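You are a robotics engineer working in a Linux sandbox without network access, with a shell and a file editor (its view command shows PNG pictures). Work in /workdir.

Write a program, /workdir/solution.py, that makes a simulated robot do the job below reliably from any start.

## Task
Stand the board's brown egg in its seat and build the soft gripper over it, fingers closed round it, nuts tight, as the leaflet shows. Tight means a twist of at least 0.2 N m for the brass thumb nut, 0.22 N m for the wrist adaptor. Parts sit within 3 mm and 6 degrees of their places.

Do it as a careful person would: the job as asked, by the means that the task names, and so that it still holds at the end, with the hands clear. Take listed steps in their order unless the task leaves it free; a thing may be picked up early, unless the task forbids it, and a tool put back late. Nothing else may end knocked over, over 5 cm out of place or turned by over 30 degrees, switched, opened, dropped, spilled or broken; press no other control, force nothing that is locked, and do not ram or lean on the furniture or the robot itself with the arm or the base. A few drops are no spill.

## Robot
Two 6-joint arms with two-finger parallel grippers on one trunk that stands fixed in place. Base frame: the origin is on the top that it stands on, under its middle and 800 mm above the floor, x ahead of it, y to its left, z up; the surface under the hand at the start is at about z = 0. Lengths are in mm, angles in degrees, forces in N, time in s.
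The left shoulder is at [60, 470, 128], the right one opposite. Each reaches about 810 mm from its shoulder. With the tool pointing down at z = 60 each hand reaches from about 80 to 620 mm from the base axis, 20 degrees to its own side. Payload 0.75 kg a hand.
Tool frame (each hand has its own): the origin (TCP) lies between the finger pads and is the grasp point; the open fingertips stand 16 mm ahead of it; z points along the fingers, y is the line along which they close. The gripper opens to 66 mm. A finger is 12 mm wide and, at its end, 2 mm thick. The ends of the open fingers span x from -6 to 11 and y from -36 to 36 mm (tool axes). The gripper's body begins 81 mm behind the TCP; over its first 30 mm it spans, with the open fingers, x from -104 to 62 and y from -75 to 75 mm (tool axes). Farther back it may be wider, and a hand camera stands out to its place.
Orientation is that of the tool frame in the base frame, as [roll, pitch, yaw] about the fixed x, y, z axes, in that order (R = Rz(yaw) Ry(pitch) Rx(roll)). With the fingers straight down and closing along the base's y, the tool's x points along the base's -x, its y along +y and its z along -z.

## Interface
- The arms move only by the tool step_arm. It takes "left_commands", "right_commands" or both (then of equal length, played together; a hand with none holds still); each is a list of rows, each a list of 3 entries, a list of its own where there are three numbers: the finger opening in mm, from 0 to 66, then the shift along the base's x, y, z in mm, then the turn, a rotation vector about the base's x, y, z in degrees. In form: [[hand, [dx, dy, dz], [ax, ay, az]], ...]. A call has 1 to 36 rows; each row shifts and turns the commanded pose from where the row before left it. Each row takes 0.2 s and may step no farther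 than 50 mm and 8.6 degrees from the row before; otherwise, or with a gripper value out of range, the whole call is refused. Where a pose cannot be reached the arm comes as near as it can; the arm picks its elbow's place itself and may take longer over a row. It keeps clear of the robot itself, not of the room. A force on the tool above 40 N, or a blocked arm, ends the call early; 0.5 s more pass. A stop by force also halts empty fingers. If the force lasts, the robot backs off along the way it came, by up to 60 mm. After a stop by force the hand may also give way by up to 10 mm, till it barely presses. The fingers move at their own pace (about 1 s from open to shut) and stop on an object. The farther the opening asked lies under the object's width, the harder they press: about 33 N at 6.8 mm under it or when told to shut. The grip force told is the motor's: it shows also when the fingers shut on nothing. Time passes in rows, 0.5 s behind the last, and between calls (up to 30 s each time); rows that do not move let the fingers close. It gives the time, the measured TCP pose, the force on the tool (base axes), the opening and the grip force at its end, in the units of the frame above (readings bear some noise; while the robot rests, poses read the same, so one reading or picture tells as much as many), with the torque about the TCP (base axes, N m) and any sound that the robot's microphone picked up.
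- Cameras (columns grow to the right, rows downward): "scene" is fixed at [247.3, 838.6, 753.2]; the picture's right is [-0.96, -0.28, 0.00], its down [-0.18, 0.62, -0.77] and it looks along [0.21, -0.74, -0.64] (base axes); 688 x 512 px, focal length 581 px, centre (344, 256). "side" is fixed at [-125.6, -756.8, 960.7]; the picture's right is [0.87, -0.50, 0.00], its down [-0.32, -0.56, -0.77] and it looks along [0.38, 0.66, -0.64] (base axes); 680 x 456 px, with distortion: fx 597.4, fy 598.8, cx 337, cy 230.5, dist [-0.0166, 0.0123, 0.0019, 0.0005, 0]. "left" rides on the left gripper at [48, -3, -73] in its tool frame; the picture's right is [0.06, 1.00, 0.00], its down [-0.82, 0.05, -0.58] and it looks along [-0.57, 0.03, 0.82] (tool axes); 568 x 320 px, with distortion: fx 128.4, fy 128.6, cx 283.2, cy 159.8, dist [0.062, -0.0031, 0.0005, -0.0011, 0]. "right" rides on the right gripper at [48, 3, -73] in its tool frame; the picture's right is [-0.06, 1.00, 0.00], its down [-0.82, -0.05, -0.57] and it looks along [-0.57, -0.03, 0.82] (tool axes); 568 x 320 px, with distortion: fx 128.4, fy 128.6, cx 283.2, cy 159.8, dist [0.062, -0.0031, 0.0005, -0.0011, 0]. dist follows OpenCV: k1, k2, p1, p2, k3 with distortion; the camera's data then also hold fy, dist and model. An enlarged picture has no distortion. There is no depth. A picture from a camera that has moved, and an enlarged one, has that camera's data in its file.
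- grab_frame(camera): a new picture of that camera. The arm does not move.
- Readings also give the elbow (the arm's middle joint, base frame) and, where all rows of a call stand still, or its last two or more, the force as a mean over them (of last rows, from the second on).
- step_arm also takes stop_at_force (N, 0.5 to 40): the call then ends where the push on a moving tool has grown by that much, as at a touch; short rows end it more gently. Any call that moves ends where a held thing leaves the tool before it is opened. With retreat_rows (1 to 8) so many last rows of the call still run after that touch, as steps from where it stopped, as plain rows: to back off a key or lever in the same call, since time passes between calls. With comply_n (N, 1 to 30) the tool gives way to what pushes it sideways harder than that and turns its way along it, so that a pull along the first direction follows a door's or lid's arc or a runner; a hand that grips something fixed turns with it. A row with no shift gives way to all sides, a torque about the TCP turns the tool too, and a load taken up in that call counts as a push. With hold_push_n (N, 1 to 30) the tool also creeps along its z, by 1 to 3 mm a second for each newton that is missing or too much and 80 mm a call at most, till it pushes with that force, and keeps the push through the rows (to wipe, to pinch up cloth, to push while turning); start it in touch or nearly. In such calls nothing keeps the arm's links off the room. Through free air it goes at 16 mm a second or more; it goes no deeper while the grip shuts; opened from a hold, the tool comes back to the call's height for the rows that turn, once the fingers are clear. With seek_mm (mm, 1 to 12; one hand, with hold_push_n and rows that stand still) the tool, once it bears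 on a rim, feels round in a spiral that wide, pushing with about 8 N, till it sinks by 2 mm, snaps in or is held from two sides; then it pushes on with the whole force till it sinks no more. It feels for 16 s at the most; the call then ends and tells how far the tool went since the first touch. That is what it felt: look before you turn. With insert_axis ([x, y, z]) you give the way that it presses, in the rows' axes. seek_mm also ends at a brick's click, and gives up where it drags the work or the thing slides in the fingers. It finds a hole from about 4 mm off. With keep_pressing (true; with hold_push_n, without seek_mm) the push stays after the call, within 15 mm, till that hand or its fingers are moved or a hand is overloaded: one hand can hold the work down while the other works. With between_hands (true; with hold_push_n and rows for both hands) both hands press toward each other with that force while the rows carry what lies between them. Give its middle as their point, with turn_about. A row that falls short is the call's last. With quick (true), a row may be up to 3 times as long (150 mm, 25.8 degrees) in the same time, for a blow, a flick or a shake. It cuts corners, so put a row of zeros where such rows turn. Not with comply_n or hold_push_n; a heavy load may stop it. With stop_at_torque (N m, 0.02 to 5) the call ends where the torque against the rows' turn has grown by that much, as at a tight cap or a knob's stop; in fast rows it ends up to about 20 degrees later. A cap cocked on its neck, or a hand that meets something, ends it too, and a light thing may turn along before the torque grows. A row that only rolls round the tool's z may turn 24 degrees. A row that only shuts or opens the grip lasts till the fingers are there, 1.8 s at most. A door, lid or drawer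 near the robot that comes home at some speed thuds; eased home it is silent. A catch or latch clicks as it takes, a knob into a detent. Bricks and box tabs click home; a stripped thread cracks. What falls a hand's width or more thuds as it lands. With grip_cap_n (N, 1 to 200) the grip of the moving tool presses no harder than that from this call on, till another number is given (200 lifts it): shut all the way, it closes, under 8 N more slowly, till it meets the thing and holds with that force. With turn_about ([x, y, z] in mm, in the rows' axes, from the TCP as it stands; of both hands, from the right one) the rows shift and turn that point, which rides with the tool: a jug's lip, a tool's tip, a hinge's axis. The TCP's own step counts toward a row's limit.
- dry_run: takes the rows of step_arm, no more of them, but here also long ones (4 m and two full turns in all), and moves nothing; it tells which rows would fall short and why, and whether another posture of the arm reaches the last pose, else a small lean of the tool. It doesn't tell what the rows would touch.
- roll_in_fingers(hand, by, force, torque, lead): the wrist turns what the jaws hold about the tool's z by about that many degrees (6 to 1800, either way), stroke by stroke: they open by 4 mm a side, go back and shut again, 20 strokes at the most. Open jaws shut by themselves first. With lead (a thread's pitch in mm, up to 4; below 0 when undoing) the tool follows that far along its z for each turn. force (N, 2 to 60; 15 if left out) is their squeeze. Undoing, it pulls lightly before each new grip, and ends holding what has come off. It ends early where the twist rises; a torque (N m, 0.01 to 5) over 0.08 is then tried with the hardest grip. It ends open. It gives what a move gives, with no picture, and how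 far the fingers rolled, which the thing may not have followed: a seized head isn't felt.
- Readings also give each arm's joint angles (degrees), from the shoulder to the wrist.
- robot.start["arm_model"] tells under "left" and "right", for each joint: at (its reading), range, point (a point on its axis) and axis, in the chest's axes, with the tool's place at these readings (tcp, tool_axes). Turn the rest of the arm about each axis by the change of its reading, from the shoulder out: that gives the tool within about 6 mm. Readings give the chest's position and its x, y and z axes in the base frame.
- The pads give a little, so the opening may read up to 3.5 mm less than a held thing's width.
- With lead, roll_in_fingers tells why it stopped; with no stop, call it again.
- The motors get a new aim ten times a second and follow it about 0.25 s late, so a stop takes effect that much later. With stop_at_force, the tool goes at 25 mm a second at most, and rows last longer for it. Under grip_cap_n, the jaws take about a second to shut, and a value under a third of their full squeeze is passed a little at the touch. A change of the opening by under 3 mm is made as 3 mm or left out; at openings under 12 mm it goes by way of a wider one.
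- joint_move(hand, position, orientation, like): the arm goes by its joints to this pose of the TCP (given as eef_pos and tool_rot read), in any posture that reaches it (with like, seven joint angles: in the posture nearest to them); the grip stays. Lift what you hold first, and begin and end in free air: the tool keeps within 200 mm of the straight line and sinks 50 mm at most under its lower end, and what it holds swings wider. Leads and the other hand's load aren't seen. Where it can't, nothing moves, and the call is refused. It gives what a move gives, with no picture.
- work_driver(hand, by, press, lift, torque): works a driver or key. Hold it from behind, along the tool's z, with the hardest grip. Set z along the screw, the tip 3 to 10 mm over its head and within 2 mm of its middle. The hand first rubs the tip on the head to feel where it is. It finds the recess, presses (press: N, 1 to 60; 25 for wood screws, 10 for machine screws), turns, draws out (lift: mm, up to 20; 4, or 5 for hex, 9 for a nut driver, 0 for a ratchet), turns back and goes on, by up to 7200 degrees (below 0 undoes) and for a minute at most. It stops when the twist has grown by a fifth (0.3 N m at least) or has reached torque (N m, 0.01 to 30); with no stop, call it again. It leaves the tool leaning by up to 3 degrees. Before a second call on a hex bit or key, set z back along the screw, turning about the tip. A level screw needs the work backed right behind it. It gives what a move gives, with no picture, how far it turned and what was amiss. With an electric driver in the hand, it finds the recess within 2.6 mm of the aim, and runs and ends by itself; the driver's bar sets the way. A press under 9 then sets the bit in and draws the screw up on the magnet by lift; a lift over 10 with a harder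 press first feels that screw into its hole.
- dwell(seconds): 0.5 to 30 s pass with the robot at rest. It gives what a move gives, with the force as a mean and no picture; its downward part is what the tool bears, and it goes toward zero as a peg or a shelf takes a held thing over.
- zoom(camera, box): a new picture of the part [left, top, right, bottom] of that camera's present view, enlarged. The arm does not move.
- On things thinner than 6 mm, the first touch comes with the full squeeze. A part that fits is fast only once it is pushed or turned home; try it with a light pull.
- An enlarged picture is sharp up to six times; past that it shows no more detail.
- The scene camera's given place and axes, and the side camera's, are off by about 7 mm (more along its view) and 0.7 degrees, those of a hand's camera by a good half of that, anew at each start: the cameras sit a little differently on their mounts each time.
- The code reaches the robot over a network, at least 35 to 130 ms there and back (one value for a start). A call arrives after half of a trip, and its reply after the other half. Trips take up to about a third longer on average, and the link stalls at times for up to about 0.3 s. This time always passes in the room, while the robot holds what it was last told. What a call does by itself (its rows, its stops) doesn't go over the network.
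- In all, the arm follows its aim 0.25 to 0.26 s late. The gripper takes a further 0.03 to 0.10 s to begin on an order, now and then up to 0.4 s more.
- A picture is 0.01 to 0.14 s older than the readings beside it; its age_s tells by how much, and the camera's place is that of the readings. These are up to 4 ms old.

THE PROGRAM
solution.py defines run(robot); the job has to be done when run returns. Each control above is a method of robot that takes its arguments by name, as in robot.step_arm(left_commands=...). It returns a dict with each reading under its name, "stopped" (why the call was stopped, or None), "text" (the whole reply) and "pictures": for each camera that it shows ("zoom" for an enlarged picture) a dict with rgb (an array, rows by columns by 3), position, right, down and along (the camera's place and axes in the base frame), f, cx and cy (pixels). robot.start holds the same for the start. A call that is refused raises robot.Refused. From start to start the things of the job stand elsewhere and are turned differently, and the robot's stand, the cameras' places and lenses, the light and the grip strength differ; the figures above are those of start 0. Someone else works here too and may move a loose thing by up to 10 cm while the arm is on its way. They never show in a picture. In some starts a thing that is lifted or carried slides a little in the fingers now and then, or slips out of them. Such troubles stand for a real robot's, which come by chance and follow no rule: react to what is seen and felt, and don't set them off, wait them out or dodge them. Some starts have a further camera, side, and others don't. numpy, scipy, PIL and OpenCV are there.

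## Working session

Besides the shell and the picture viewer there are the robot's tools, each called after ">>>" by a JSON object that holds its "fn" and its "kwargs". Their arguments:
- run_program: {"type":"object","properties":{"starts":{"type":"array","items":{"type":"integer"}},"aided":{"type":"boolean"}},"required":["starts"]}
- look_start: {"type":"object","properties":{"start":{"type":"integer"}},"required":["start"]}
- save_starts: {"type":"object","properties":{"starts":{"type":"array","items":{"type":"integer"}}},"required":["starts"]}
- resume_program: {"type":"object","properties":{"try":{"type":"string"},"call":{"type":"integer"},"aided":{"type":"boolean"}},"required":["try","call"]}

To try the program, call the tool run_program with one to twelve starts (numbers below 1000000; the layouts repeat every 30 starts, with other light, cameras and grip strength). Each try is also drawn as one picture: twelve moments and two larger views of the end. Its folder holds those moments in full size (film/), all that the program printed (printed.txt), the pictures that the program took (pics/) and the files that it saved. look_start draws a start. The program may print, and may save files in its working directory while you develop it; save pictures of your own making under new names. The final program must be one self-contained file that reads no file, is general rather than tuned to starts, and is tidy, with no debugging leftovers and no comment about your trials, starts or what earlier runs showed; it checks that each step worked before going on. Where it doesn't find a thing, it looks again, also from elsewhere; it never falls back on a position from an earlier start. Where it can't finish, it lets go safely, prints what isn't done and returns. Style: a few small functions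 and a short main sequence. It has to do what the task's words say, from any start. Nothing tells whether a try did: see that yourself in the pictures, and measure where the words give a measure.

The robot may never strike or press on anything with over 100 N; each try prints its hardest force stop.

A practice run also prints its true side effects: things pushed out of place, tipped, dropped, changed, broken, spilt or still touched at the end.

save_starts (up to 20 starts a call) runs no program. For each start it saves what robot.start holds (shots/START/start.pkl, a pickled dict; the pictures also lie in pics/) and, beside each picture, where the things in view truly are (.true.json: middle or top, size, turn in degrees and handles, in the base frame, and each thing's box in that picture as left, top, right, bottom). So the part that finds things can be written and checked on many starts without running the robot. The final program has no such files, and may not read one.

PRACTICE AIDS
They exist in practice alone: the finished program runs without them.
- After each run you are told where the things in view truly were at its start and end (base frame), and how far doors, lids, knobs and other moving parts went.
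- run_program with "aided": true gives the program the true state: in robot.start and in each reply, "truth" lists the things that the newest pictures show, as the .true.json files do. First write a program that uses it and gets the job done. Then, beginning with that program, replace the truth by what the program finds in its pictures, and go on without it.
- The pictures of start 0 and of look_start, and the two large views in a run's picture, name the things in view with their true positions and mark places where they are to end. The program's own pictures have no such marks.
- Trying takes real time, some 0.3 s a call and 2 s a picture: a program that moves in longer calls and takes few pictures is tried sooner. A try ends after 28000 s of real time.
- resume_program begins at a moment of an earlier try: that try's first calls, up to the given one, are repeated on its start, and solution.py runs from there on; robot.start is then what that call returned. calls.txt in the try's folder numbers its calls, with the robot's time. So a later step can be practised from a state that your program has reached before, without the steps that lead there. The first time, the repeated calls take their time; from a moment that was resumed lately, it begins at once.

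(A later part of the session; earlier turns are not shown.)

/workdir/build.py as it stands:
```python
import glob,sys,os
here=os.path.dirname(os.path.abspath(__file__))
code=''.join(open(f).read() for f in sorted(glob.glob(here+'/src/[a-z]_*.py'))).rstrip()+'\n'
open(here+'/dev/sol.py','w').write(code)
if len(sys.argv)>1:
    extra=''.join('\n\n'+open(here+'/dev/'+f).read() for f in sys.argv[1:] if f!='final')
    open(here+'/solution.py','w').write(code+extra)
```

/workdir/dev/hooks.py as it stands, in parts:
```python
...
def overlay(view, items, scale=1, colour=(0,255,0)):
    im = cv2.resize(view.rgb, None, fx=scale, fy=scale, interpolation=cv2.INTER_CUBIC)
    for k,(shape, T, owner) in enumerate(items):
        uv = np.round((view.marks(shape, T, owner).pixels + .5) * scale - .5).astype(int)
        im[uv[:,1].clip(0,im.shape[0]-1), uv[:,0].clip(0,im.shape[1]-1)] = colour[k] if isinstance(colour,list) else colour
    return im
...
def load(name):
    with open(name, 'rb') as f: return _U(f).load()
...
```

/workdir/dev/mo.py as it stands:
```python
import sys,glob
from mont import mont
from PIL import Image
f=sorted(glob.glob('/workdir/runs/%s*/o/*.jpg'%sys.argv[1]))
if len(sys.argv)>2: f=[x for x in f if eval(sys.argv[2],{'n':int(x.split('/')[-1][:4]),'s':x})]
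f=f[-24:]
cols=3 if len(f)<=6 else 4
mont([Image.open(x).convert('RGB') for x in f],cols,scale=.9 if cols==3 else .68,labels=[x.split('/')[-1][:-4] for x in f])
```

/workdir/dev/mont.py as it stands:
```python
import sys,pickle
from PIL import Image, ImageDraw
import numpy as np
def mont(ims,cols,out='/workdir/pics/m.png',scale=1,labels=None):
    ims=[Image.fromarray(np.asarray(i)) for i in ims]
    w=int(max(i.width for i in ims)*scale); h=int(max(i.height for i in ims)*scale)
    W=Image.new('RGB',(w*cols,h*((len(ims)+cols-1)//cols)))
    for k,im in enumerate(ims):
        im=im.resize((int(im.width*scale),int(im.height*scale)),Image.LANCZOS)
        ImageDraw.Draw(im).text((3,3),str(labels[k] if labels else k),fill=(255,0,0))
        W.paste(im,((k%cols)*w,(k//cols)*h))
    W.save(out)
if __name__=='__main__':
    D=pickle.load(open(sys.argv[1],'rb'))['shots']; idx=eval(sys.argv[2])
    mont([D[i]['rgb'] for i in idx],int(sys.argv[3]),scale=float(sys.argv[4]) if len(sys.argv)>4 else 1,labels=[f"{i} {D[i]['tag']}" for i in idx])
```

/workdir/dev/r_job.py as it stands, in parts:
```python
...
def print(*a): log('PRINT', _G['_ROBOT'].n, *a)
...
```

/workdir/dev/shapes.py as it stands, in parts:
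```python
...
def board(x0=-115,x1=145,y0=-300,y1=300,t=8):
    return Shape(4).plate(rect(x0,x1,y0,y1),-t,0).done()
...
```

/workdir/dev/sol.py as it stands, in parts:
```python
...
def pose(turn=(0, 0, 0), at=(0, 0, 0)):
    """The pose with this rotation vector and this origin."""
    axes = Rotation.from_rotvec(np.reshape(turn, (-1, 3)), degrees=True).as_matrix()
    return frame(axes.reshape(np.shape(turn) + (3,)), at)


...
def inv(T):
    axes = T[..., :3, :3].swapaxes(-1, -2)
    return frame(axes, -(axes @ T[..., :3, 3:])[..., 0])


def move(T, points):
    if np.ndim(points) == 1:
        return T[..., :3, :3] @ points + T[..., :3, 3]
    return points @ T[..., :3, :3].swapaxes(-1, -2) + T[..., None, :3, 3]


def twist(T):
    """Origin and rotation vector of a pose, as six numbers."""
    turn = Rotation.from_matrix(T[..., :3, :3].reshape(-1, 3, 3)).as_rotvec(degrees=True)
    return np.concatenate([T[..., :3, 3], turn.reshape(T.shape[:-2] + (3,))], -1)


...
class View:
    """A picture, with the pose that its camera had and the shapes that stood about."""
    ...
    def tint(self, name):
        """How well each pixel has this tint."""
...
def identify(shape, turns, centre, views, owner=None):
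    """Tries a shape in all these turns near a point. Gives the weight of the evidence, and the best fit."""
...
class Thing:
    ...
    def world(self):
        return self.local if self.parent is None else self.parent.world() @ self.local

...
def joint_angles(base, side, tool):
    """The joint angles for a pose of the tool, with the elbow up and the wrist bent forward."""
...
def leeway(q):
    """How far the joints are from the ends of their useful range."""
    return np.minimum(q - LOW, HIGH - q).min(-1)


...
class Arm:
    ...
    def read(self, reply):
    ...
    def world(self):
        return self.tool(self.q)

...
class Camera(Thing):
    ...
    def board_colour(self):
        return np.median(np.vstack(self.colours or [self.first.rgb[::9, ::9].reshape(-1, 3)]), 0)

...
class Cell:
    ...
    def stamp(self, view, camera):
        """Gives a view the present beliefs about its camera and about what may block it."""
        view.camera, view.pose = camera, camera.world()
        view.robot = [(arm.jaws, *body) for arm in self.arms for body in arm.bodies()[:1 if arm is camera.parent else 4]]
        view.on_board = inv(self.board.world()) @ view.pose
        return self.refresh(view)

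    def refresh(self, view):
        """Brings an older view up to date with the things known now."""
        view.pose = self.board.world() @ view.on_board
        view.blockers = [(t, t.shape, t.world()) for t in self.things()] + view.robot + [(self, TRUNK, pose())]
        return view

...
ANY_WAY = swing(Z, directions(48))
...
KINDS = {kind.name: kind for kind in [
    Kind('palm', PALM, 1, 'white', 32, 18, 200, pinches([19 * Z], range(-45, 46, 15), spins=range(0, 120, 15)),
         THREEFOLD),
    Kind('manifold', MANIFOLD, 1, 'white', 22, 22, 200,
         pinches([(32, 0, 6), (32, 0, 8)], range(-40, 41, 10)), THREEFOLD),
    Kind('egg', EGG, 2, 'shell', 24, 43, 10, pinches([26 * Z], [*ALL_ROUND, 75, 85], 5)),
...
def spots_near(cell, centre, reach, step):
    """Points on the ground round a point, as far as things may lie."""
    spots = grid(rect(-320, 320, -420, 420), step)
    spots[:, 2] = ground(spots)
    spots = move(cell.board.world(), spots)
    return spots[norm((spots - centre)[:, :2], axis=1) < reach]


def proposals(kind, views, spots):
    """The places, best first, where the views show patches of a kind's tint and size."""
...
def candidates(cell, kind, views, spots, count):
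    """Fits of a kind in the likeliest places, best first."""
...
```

View /workdir/pics/m.png

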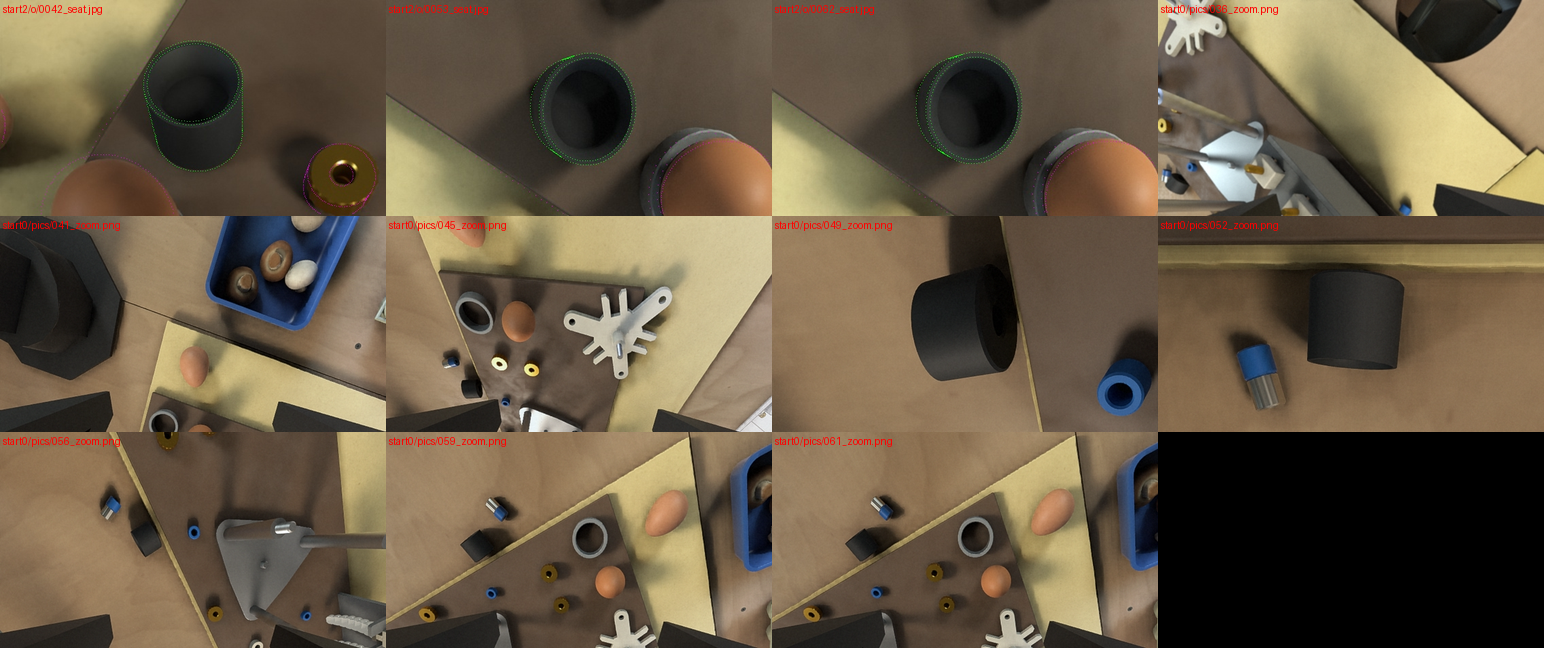

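```bash
cd /workdir; python3 build.py; cd dev; export OMP_NUM_THREADS=1; cat ../runs/041_start0/pics/049_zoom.json | head -c 600; echo; cat > t40.py <<'E'
from sol import *
exec(open('hooks.py').read())
c,_=load('../runs/041_start0/ck_42.pkl'); CELL=c
print(c.refuted[0][1], twist(c.board.world()))
def vf(folder,k):
    import json, glob
    f = glob.glob('/workdir/runs/%s/pics/%03d_*.png' % (folder, k))[0]
    p = json.load(open(f[:-3] + 'json')); p['rgb'] = cv2.imread(f)[..., ::-1].copy(); v = View(p)
    arm=min(c.arms,key=lambda a: -leeway(joint_angles(a.shoulder, a.side, v.told @ inv(a.camera.mounts[0]))))
    arm.q=joint_angles(arm.shoulder, arm.side, v.told @ inv(arm.camera.mounts[0])); print(arm.name)
    return c.stamp(v, arm.camera)
views=[vf('041_start0',k) for k in (49,52)]
kind=KINDS['seat']; centre=c.refuted[0][1]
spots = spots_near(c, centre, 15 + kind.patch, 2)
print([p for p in islice(proposals(kind,[c.refresh(v) for v in views],spots),3)])
for ev,fit,lk in candidates(c,kind,views,spots,2): print(ev,fit.score,lk,move(fit.pose,kind.shape.middle),fit.pose[:3,2])
ev,fit,lk=identify(kind.shape,ANY_WAY,np.array([219,205,18.]),views); print(ev,fit.score,lk,move(fit.pose,kind.shape.middle),fit.pose[:3,2])
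from mont import mont
mont([overlay(v,[(kind.shape,fit.pose,None)]) for v in views]+[(np.dstack([v.tint('black')]*3)*255).astype('uint8') for v in views],2)
print([v.camera.board_colour() for v in views], views[0].rgb[160,230], views[1].rgb[160,290])
E
python3 t40.py
```

```text
{"position": [338.7, 278.4, 186.4], "right": [0.825, -0.301, -0.4784], "down": [0.1752, -0.6685, 0.7228], "along": [-0.5374, -0.68, -0.4988], "f": 701.4, "cx": 280.1, "cy": 555.0, "age_s": 0.021}
[221.5 203.5  18.9] [362.5  97.2  23.   -0.   -0.   -0.3]
left
left
[array([217.1, 208. ,  13.9]), array([251.1, 213.8,  36.9])]
3.839595482424433 0.605105690735414 0.5477605 [222.3 200.3  18.6] [ 1.   0.  -0.1]
-5.6220705107272995 0.3275179011365337 0.14663422 [248.9 207.8  32. ] [1.  0.  0.1]
4.438030033091521 0.6568065412941703 0.5329282 [223.4 200.4  20.4] [ 1.   0.  -0.1]
[array([96., 79., 64.]), array([96., 79., 64.])] [28 31 29] [50 48 45]
```

View /workdir/pics/m.png

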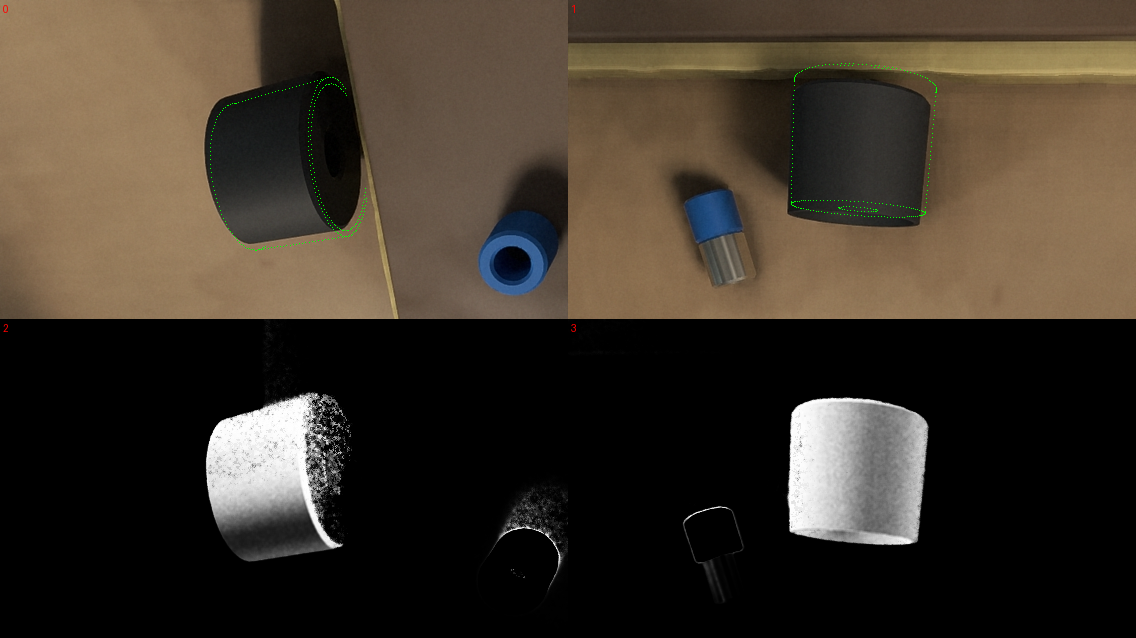

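```bash
cd /workdir/dev; for s in 1 8; do awk '/FIT egg 1/,/FIT palm 1/' ../runs/041_start$s/log.txt | grep -vE "see .* (stand|board) True" | sed 's/cpu [0-9.]*//; s/doubt.*//' | cut -c1-170 | uniq -w 20 | head -42; done; python3 mo.py 041_start1/ '110<n<225 and "egg" in s'
```

```text
FIT egg 1
   see 106 left board False score 0.66 seen 161 sur 1 step [-0.7  0.4 -1.   0.1  0.1 -0.1] 
   see 110 left egg True score 0.73 seen 123 sur 1 step [ 0.5 -1.   0.8 -0.8 -0.8  0. ] 
confirm egg calls 104-110 t 166  [-287.1  232.9   -2.3] tilt 101
easiest calls 110-110 t 166  egg [-287.1  232.9   -2.3] tilt 101 left theta 80 tilt 22 rest [-100.2  159.9   21.5  -35.1   84.9   35.1]
   see 113 left egg True score 0.76 seen 127 sur 2 step [ 0.7 -0.  -0.2 -0.3  0.6 -0. ] 
   see 118 left egg True score 0.78 seen 129 sur 0 step [ 0.  -0.2 -0.1 -0.3 -0.2  0. ] 
pick egg calls 110-123 t 186  back 50 width 41.1 off [-0.5  0.1  0.5  0.3 -0.9 -0.1]
   STOP 126 stopped in row 1 (left hand): the held thing left the tool; the commanded pose is now the measured one
PRINT 126 Once more: the left hand met something.
look_round calls 126-136 t 194  palm [143.5 214.6   7. ] tilt 0; manifold [   7.5 -278.8    5.6] tilt 1; egg [-62.1 355.7  14.2] tilt 92; adaptor [-108.3 -331.8   -6.4] t
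   see 142 left egg True score 0.77 seen 126 sur 1 step [ 0.7  0.1 -1.  -0.7 -0.  -0. ] 
confirm egg calls 136-142 t 201  [-301.1  208.1   -0.5] tilt 88
easiest calls 142-142 t 201  egg [-301.1  208.1   -0.5] tilt 88 left theta 80 tilt 23 rest None
   see 145 left egg True score 0.72 seen 128 sur 1 step [-0.7  0.2 -0.3  0.  -0.3  0.1] 
   see 150 left egg True score 0.76 seen 130 sur 0 step [-0.4  0.3  0.3  0.1  0.2  0. ] 
pick egg calls 142-156 t 215  back 50 width 41.1 off [ 0.4  0.1  0.8  0.4  0.2 -0.1]
   see 160 left egg True score 0.82 seen 130 sur 2 step [-1.4  0.7  0.7 -0.1  2.  -0. ] 
   see 164 left egg True score 0.82 seen 97 sur 0 step [-0.   0.2  0.1 -0.1 -0.4 -0. ] 
   see 170 left egg True score 0.82 seen 119 sur 2 step [ 0.2 -0.4  0.1 -1.3 -0.7 -0. ] 
bring calls 160-172 t 233  
   see 173 left egg True score 0.81 seen 109 sur 2 step [ 0.1 -0.2 -0.1 -0.9 -0.6 -0. ] 
   see 184 left egg True score 0.80 seen 107 sur 5 step [-0.4  0.1  0.4  0.2  1.  -0. ] 
   see 194 left egg False score 0.78 seen 104 sur 48 step [-1.1 -0.4  1.1 -0.9  2.8 -0. ] 
    align 172-197 [-0.3  0.2 -0.   0.1  0.  -0.1] 
    press 201 2 {} went [ 0.6 -0.1 -0.6] err [-1.2  0.5 -3.1 -0.4 -1.1 -0.4] F [-2.   1.4  4.8] mean [-5.24, 4.16, 6.8] w 39.2 t 1.8 
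    press 202 2 {} went [ 0.2 -0.1  0.1] err [-1.4  0.2 -3.1 -0.5 -1.1 -0.3] F [-3.5  1.6  4.6] mean [-2.64, 1.75, 4.87] w 39.2 t 1.7 
nestle calls 172-202 t 258  
release calls 202-209 t 263  
   see 211 left egg False score 0.40 seen 80 sur 3 step [-0.7 -0.3 -2.3 -0.2 -0.9  0. ] 
   see 214 left egg False score 0.40 seen 106 sur 3 step [ 0.3  2.3  0.8  3.9 -2.2  0. ] 
   see 217 left egg False score 0.21 seen 109 sur 1 step [ 1.8  0.7  0.4  0.7 -0.4 -0. ] 
inspect egg calls 209-217 SETBACK the egg does not sit right
PRINT 217 Once more: the egg does not sit right.
confirm egg calls 217-222 SETBACK the egg is not where it was seen
PRINT 222 Once more: the egg is not where it was seen.
FAILED the egg is not fitted
FIT palm 1
FIT egg 1
   see 162 left egg True score 0.86 seen 128 sur 0 step [-0.7 -0.1 -0.2 -0.7  0.6  0. ] 
confirm egg calls 156-162 t 220  [-28.4 268.   29.2] tilt 1
easiest calls 162-162 t 220  egg [-28.4 268.   29.2] tilt 1 left theta 70 tilt 69 rest None
   see 166 left egg True score 0.84 seen 128 sur 4 step [ 0.6  0.7 -1.8 -0.5 -0.1 -0. ] 
   see 171 left egg True score 0.87 seen 119 sur 4 step [-0.5  0.3 -0.1  0.2 -0.1  0.1] 
pick egg calls 162-176 t 239  back 50 width 41.5 off [ 0.4 -0.1 -0.3 -0.5  0.2 -0.3]
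   see 180 left egg True score 0.85 seen 135 sur 5 step [ 2.   0.5  0.2  3.4 -5.4 -0. ] 
bring calls 180-180 SETBACK the egg lies wrongly in the fingers
PRINT 180 Once more: the egg lies wrongly in the fingers.
   see 183 left egg True score 0.83 seen 126 sur 1 step [ 0.2  0.2 -0.1  0.9 -0.7  0. ] 
   see 186 left egg True score 0.84 seen 127 sur 0 step [ 0.1  0.1 -0.   0.5 -0.4 -0. ] 
bring calls 180-188 t 250  
release calls 192-198 t 258  
put_down calls 180-198 t 258  
   see 204 left egg True score 0.88 seen 127 sur 0 step [ 0.5 -0.2  0.4  0.  -0.  -0. ] 
confirm egg calls 198-204 t 263  [-92.6 148.3  21.7] tilt 94
easiest calls 204-204 t 263  egg [-92.6 148.3  21.7] tilt 94 left theta 75 tilt 22 rest None
   see 207 left egg True score 0.84 seen 128 sur 3 step [-0.6  0.1 -0.1  0.   0.1  0. ] 
   see 212 left egg True score 0.83 seen 129 sur 2 step [-0.3 -0.  -0.1 -0.1  0.1  0. ] 
pick egg calls 204-216 t 275  back 50 width 41.5 off [-0.7 -0.5 -0.2 -2.   0.6  0. ]
   see 221 left egg True score 0.80 seen 135 sur 1 step [ 0.6  1.  -0.2  0.6 -0.8  0. ] 
   see 224 left egg True score 0.84 seen 98 sur 1 step [-0.2  0.2 -0.  -0.2  0.7  0. ] 
   see 230 left egg True score 0.84 seen 125 sur 1 step [-0.2  0.2  0.1  0.   0.7  0. ] 
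bring calls 221-232 t 292  
   see 233 left egg True score 0.81 seen 106 sur 0 step [ 0.1  0.2 -0.1  0.2 -0.1  0. ] 
   see 238 left egg True score 0.82 seen 113 sur 0 step [-0.  -0.   0.  -0.1  0.1  0. ] 
    align 232-238 [ 0.3 -0.1  0.3 -0.4  0.2  0.9] 
    press 242 2 {} went [ 0.1 -0.  -0.1] err [-0.5  1.  -0.3  0.4  0.4  0.2] F [-3.7  2.4  4.8] mean [-4.17, 2.9, 3.85] w 41.5 t 1.7 
nestle calls 232-242 t 299  
release calls 242-248 t 304  
   see 250 left egg True score 0.87 seen 85 sur 1 step [-0.6  1.2  0.3  1.2  1.5 -0. ] 
    misfit 0.4 mm 1.3 deg [-0.1  0.2 -0.   0.8  1.   0.2] 
inspect egg calls 248-250 t 304  
CHECKPOINT 250 t 304 wall 504  {'step_arm': [174, 347, 292], 'grab_frame': [32, 24, 0], 'zoom': [44, 29, 0]}
FIT palm 1Traceback (most recent call last):
  File "/workdir/dev/mo.py", line 8, in <module>
    mont([Image.open(x).convert('RGB') for x in f],cols,scale=.9 if cols==3 else .68,labels=[x.split('/')[-1][:-4] for x in f])
    ~~~~^^^^^^^^^^^^^^^^^^^^^^^^^^^^^^^^^^^^^^^^^^^^^^^^^^^^^^^^^^^^^^^^^^^^^^^^^^^^^^^^^^^^^^^^^^^^^^^^^^^^^^^^^^^^^^^^^^^^^^^
  File "/workdir/dev/mont.py", line 6, in mont
    w=int(max(i.width for i in ims)*scale); h=int(max(i.height for i in ims)*scale)
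          ~~~^^^^^^^^^^^^^^^^^^^^^^
ValueError: max() iterable argument is empty
```

View /workdir/pics/m.png

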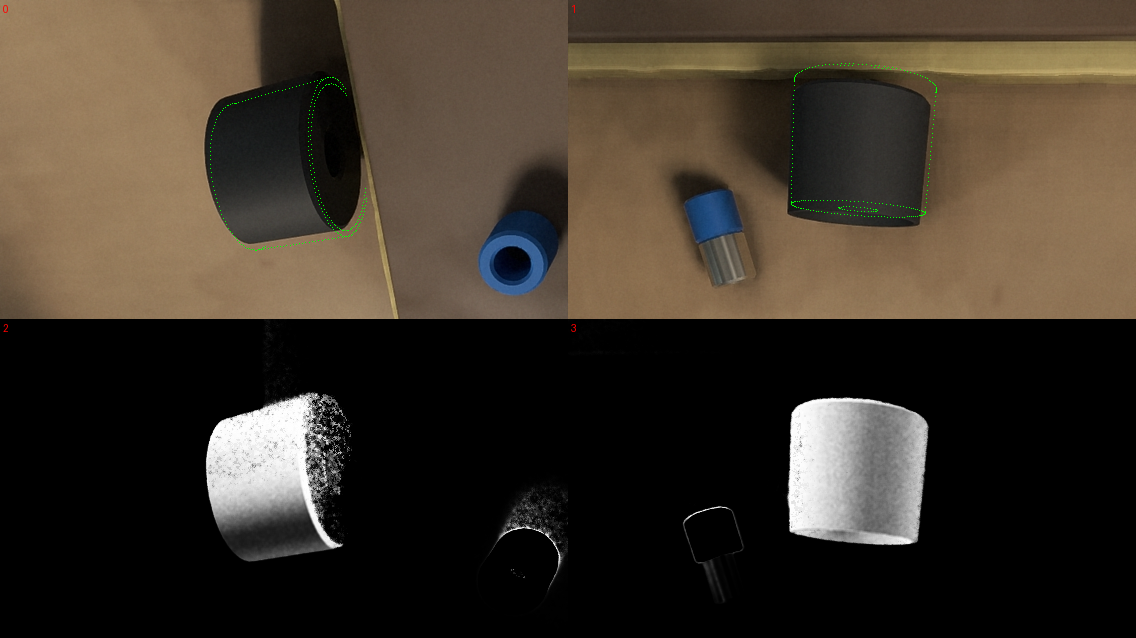

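```bash
cd /workdir/dev; sed -i "s#'/workdir/runs/%s\*/o/\*.jpg'%sys.argv\[1\]#'/workdir/runs/%s/o/*.jpg'%(sys.argv[1] if 'start' in sys.argv[1] else sys.argv[1]+'*')#" mo.py; python3 mo.py 041_start1 '110<n<225 and "egg" in s and n not in (113,142,145,164,170)'; sed -n '119,127p' ../runs/041_start1/calls.txt | cut -c1-220
```

```text
119 181.4 s step_arm
120 182.2 s step_arm
121 182.9 s step_arm
122 183.7 s step_arm
123 185.5 s step_arm
124 186.3 s step_arm
125 187.1 s step_arm
126 188.4 s step_arm
127 191.2 s step_arm
```

View /workdir/pics/m.png

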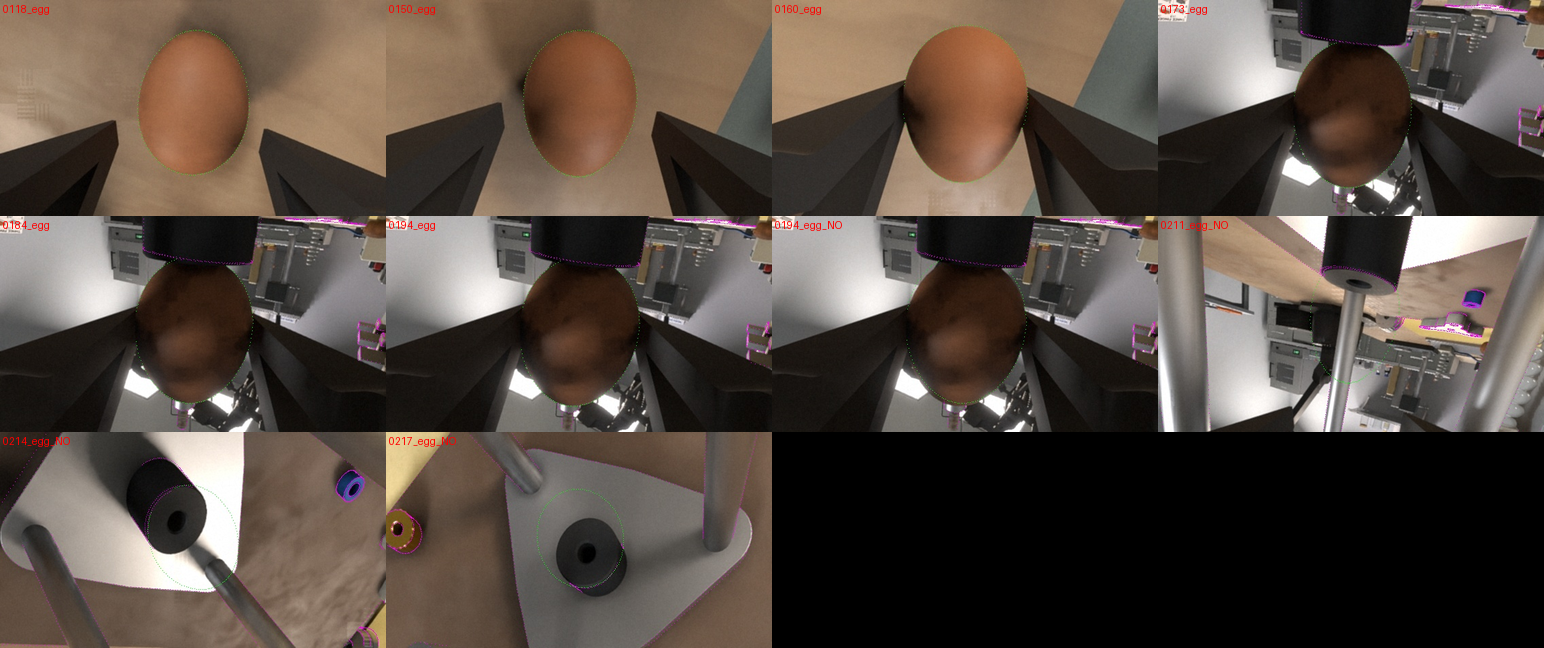

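```bash
cd /workdir/dev; awk '/FIT ring 1/,/FIT manifold 1/' ../runs/041_start2/log.txt | grep -vE "see .* (stand|board|palm) True" | sed 's/cpu [0-9.]*//; s/doubt.*//' | cut -c1-200 | uniq -w 20 | head -20;  awk '/FIT adaptor 1/,/PRINT/' ../runs/041_start2/log.txt | grep -vE "see .* (stand|board|palm|manifold) True" | sed 's/cpu [0-9.]*//; s/doubt.*//' | cut -c1-200 | tail -13; awk '/FIT manifold 1/,/PRINT/' ../runs/041_start6/log.txt | grep -E "press|enter|align" | cut -c1-170 | head -8; python3 mo.py 041_start2 '(715<n<765 and "ring" in s) or (905<n<935 and "adaptor" in s)'
```

```text
FIT ring 1
easiest calls 710-710 t 682  ring [  36.8 -279.7    8. ] tilt 4 right theta 20 tilt 21 rest None
   see 715 right board False score 0.65 seen 257 sur 18 step [-2.3  2.3  0.6  0.1 -0.1  0.2] 
   see 716 right ring True score 0.83 seen 120 sur 2 step [ 0.8 -1.5  0.4 -2.9 -1.  -0. ] 
confirm ring calls 710-716 t 690  [  34.6 -278.8    6.4] tilt 179
easiest calls 716-716 t 690  ring [  34.6 -278.8    6.4] tilt 179 right theta 160 tilt 19 rest None
   see 719 right board False score 0.49 seen 219 sur 18 step [-0.6  1.5 -0.2 -0.1 -0.3  0.1] 
   see 720 right ring True score 0.85 seen 137 sur 4 step [ 1.6 -0.2 -0.4 -1.3 -0.2 -0. ] 
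   see 724 right board False score 0.53 seen 133 sur 4 step [ 1.3  1.4  1.5  0.2 -0.  -0.1] 
   see 725 right ring True score 0.81 seen 161 sur 0 step [ 0.2  0.   0.4 -0.3 -0.2 -0. ] 
pick ring calls 716-732 SETBACK the fingers missed the ring
PRINT 732 Once more: the fingers missed the ring.
easiest calls 738-738 t 718  ring [  35.3 -279.5    6.3] tilt 179 right theta 160 tilt 19 rest None
   see 740 right board False score 0.65 seen 335 sur 24 step [-1.3  1.3  0.5 -0.1 -0.4  0.1] 
   see 744 right ring True score 0.82 seen 116 sur 4 step [1.2 1.9 0.7 0.3 2.7 0. ] 
confirm ring calls 738-744 t 724  [  37.3 -276.5    6. ] tilt 1
easiest calls 744-744 t 724  ring [  37.3 -276.5    6. ] tilt 1 right theta 20 tilt 19 rest None
   see 746 right board False score 0.61 seen 261 sur 26 step [-1.8  2.   0.5  0.  -0.3  0.3] 
   see 747 right ring True score 0.85 seen 128 sur 7 step [ 0.2 -2.9  1.2 -1.8  0.3 -0. ] 
   STOP 749 stopped in row 1 (right hand): the force on the tool passed its limit at 40 N (the readings are from after the stop); the commanded pose is now the measured one
   see 908 right adaptor True score 0.70 seen 321 sur 0 step [0. 0. 0. 0. 0. 0.] 
    align 903-908 [ 0.2 -0.1 -0.2 -0.5 -0.1 -0.4] 
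    enter True 0.2,0.3,-0.0|-1  0.3,1.1,-1.5|-0  0.8,-0.2,-3.9|-0  -0.4,-0.6,-3.8|-1  -0.5,-0.4,-3.9|2  0.2,-1.1,-6.8|-2
    press 915 2 {} went [ 0.7 -0.2 -4.9] err [ 0.7 -0.3 -1.7  0.1  0.3 -0.3] F [6.5 9.2 5.4] mean [5.5, 7.97, 4.05] w 41.6 t 1.8 
    press 916 2 {} went [ 0.  -0.1 -0. ] err [ 0.9 -0.3 -1.7  0.2  0.2 -0.3] F [6.6 8.5 6. ] mean [6.09, 9.0, 5.37] w 41.6 t 1.7 
insert calls 903-916 t 924  
release palm calls 916-922 t 928  
    stroke left worth 1.7 lean 40 angle 82
    stroke right worth 10.4 lean 10 angle 105
   see 925 right adaptor True score 0.52 seen 334 sur 32 step [ 1.2  0.8  5.2 -1.4  0.1 -0. ] 
   see 930 right adaptor False score 0.23 seen 328 sur 17 step [-0.8 -0.3  0.7 -0.1  0.8  0. ] 
screw adaptor calls 922-930 SETBACK the adaptor is not where it was
PRINT 930 Once more: the adaptor is not where it was.
    align 356-364 [-0.1  0.4 -0.3  0.1  0.3 -0.1] doubt [0.8 0.8 0.9 0.3 0.4 0.5]
    enter False 0.3,-0.0,-0.2|-3  0.7,0.2,-4.1|0  0.8,0.3,-4.2|-0  1.1,0.8,-4.0|1  1.2,0.7,-4.1|1  1.3,0.3,-4.2|2  1.2,0.2,-4.3|2  -0.4,-0.7,-4.4|-2  -1.4,-0.9,-4.5|2  -1
    press 377 3 {'seek_mm': 3} went [0.1 2.4 0.1] err [-3.4  1.9 22.8  3.2  1.3 -1.3] F [ 2.5  5.6 12.5] mean [0.66, 0.87, 6.84] w 21.1 t 16.7 
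    press 378 3 {} went [-1.2 -1.4  0. ] err [-2.4  0.1 23.1  2.6  1.2 -0.5] F [ 0.6  2.3 10. ] mean [-0.82, -0.85, 7.0] w 21.1 t 1.8 
    press 379 8 {} went [0.3 0.5 0.1] err [-2.7  0.7 23.1  2.8  1.3 -0.6] F [-0.7 -1.   8.3] mean [0.27, 2.01, 10.2] w 21.1 t 1.7 
    press 380 14 {} went [0.4 0.2 0.2] err [-3.   1.5 22.6  3.9  1.9 -0.6] F [ 1.1  2.8 16.1] mean [0.55, 2.73, 14.2] w 21.1 t 1.8 
    align 383-405 [-0.2  0.2 -1.5 -0.   0.2  0.1] doubt [0.8 0.8 0.9 0.3 0.4 0.5]
    enter False 0.3,-0.2,-2.7|-1  0.1,0.2,-2.6|0  -0.3,0.8,-3.6|-0  -0.3,0.0,-3.9|1  0.3,-0.8,-4.0|1  0.3,-0.8,-4.0|-2  -0.2,0.2,-3.9|3  -0.2,0.3,-3.9|1  -0.2,0.3,-3.9|1 
```

View /workdir/pics/m.png

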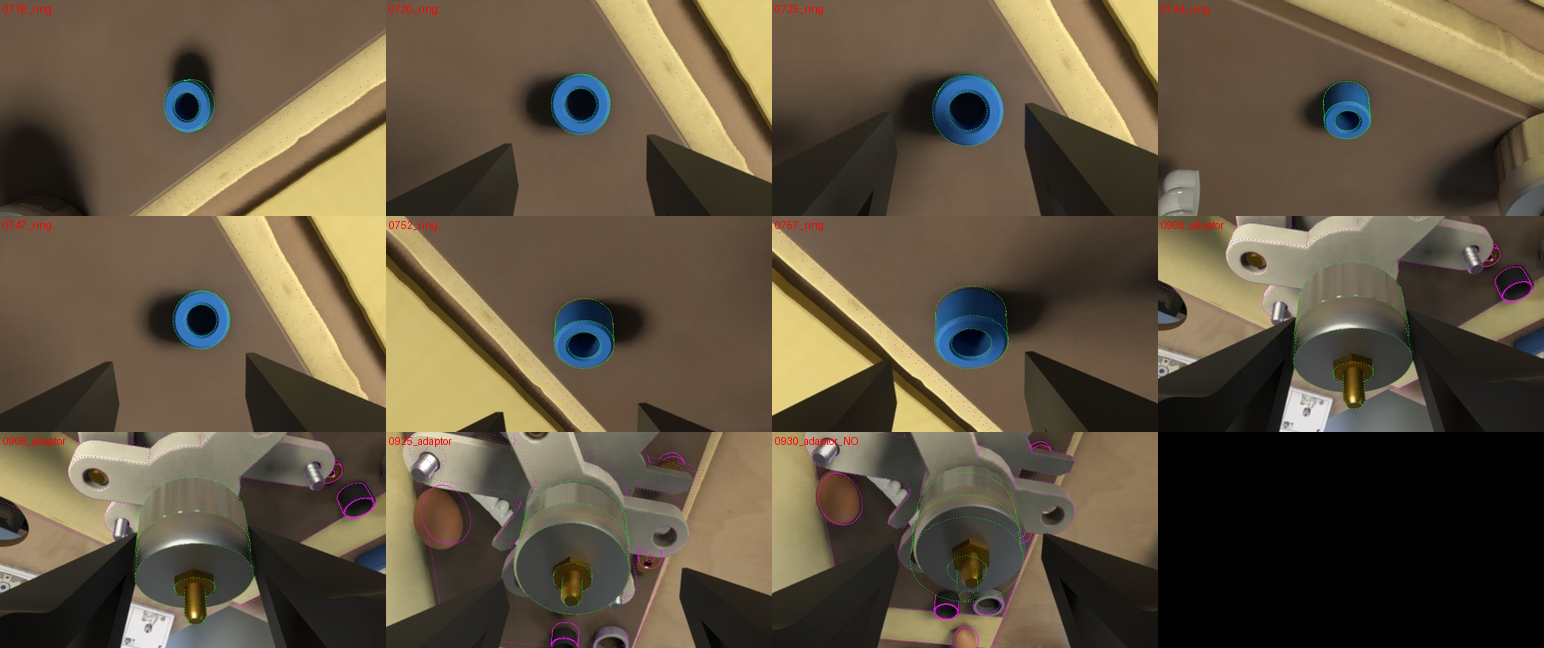

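```bash
cd /workdir; ls runs/041_start13 | grep -v ck_; ls runs/041_start13/film; tail -c 1500 runs/041_start13/printed.txt; cat runs/041_start13/*.json 2>/dev/null | head -c 1500
```

```text
calls.txt
film
film.png
log.txt
o
pics
printed.txt
solution.py
00_0s.png
01_32s.png
02_86s.png
03_134s.png
04_187s.png
05_242s.png
06_297s.png
07_366s.png
08_455s.png
09_622s.png
10_765s.png
11_896s.png
```

View /workdir/runs/041_start13/film.png

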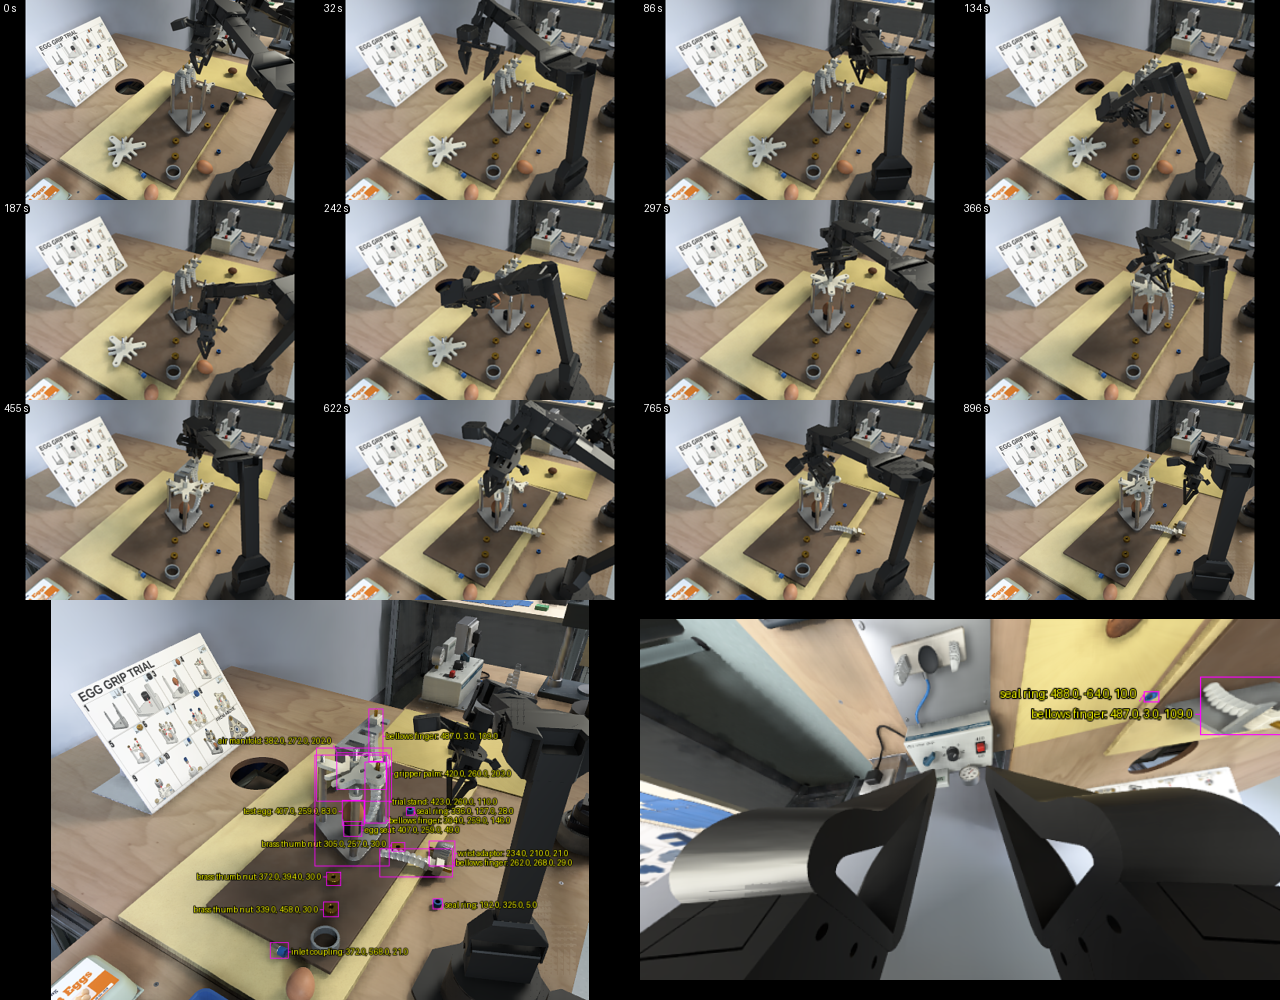

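```bash
cd /workdir/dev; awk '/FIT finger 1/,/FIT finger 2/' ../runs/041_start13/log.txt | grep -E "watch [0-9]+ None|board|misfit" | sed 's/doubt.*//; s/ None//; s/    watch//' | cut -c1-150 | uniq -w 5 | head -50; python3 mo.py 041_start13 '(275<n<392 and "finger" in s and "NO" not in s)'
```

```text
   see 247 left board True score 0.74 seen 370 sur 1 step [ 0.1 -0.4  0.  -0.1  0.   0.1] 
 270 True [48.6  0.2 -0.3 -0.7 -0.9 -0.2] F [ 0.6 -0.6  2. ] stand [-0.1  0.2  0.4 -0.1 -0.  -0.1]
   see 272 left board True score 0.84 seen 264 sur 0 step [-0.1  0.2 -0.1  0.   0.   0. ] 
 273 True [49.  -0.1 -1.  -1.1 -1.   0.1] F [ 0.  -0.6  0.8] stand [-0.2  0.2  0.4 -0.1 -0.  -0.1]
 276 True [24.1  2.6 -3.6 12.  18.  -0. ] F [-5.6  3.9 -3. ] stand [-0.2  0.2  0.4 -0.1 -0.  -0. ]
 289 True [27.9 -0.2 -1.4  0.1 -0.6  0.5] F [-0.8  0.8 -1.1] stand [-0.3  0.3  0.4 -0.1 -0.  -0.1]
 300 True [29.8  0.2 -0.7  0.  -1.2  0.5] F [-0.4 -1.  -0.2] stand [-0.3  0.3  0.3 -0.1 -0.1 -0.1]
 316 True [20.2 -0.2 -0.3 -0.1  1.3 -0.9] F [-7.   4.2 -3.1] stand [-0.4  0.5  0.4 -0.1 -0.1  0.2]
 322 True [13.6  2.5  0.5  0.1 -1.2 -0.5] F [-17.4   3.7  -2.4] stand [ 1.7  0.6  0.4 -0.1 -0.1 -0.2]
 327 True [26.2 -1.5  0.9 -0.5  0.8 -0. ] F [ 8.1 -4.2  0.9] stand [ 0.9  0.9  0.4 -0.1  0.1  0.2]
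 332 True [28.9 -0.2 -0.3 -0.4 -0.  -0.1] F [ 6.9 -3.5  1.7] stand [ 0.2  0.9  0.3 -0.   0.1 -0.3]
 338 True [20.3  0.5 -0.1  0.5  0.9  0. ] F [-7.3  3.7 -3.2] stand [ 0.3  0.7  0.4 -0.   0.   0. ]
 344 True [13.6  2.6  1.5 -0.  -0.3 -0.6] F [-17.5   5.4  -2.6] stand [ 3.1  0.2  0.4 -0.   0.1 -0.4]
 349 True [22.7 -2.1  1.6 -0.   0.5 -0.1] F [ 7.9 -5.3  2.8] stand [ 1.1  0.6  0.4 -0.1  0.1  0. ]
 355 True [29.3 -0.2 -0.  -0.4 -0.8  0.3] F [ 0.7 -0.9 -2.5] stand [ 1.2  0.9  0.3 -0.1  0.1 -0.2]
 361 True [22.6 -0.4  0.5  0.5  2.5 -0.5] F [-1.7 -0.3 -2.3] stand [ 1.4  1.2  0.3 -0.   0.1  0.2]
 367 True [13.6  2.4  0.6  0.3 -1.1 -0.1] F [-14.2   4.2  -4.5] stand [ 1.8  0.9  0.3 -0.1  0.1 -0.2]
 373 False [-0.6  0.  -0.9 -0.2 -0.7 -0.9] F [-18.1   2.8  -1.6] stand [ 1.8  0.9  0.3 -0.1  0.1 -0.2]
   see 381 left board True score 0.78 seen 260 sur 4 step [ 2.5  1.3 -1.1 -0.   0.3 -0. ] 
    misfit 3.0 mm 7.9 deg [ 1.7 -1.1  0.8 -1.7  7.2 -2.8] 
   see 384 left board True score 0.79 seen 279 sur 2 step [-0.1 -1.1  0.6 -0.2  0.1 -0. ] 
    misfit 3.4 mm 8.1 deg [ 2.1 -1.1 -1.  -1.8  7.3 -2.9] 
   see 387 left board True score 0.74 seen 250 sur 4 step [-1.5 -0.4  0.2  0.1  0.1 -0.1] 
    misfit 3.4 mm 8.0 deg [ 2.1 -0.9 -1.1 -1.2  7.5 -2.5] 
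   see 390 left board True score 0.80 seen 215 sur 1 step [-0.2 -0.6  0.4 -0.2 -0.   0.1] 
 417 False [49.2 -0.1  5.9 -0.7 -0.8  0.1] F [ 0.8 -0.9  3.1] stand [-5.9  2.3  0.3 -0.  -0.1 -1.6]
   see 419 left board True score 0.78 seen 41 sur 0 step [-0. -0.  0. -0.  0.  0.] 
 420 False [49.7 -0.7 -1.1 -0.5 -1.   0.2] F [ 4.6 -6.   1.8] stand [-5.9  2.3  0.3 -0.  -0.1 -1.6]
 423 False [31.2 -4.6 -3.1  2.5  0.8  1.8] F [-5.1  4.9 -3. ] stand [-5.9  2.3  0.3 -0.  -0.1 -1.6]
   see 424 left board True score 0.74 seen 65 sur 0 step [ 0.3  0.3  0.2  0.  -0.1  0. ] 
 433 False [28.1  0.5  0.5  0.5 -0.6 -0.9] F [-2.9  1.3  1. ] stand [-6.   2.3  0.2 -0.  -0.1 -1.6]
   see 434 left board True score 0.71 seen 68 sur 0 step [-0.2  0.2 -0.3  0.   0.1  0. ] 
 444 False [29.1  1.8  0.3 -2.1 -1.4 -1.2] F [-0.6 -3.6  0.6] stand [-6.   2.3  0.3 -0.  -0.1 -1.7]
   see 445 left board True score 0.73 seen 63 sur 0 step [ 0.2  0.   0.  -0.  -0.   0. ] 
 455 False [20.3  1.6  1.5  0.6  0.8 -1.1] F [-7.6  3.1 -1.5] stand [-6.   2.2  0.3 -0.  -0.1 -1.7]
 461 False [ 9.7  4.8  2.1  0.4  0.  -1.1] F [-18.9   0.4   8.9] stand [-6.   2.2  0.3 -0.  -0.1 -1.7]
 466 True [-2.6 -1.6  2.3 -0.4 -0.5 -0.2] F [-27.    0.2  17.9] stand [-5.9  0.6  0.3 -0.  -0.1 -1.1]
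   see 474 left board False score 0.65 seen 175 sur 3 step [-1.5  2.3  0.4  0.2  0.1 -0.1] 
```

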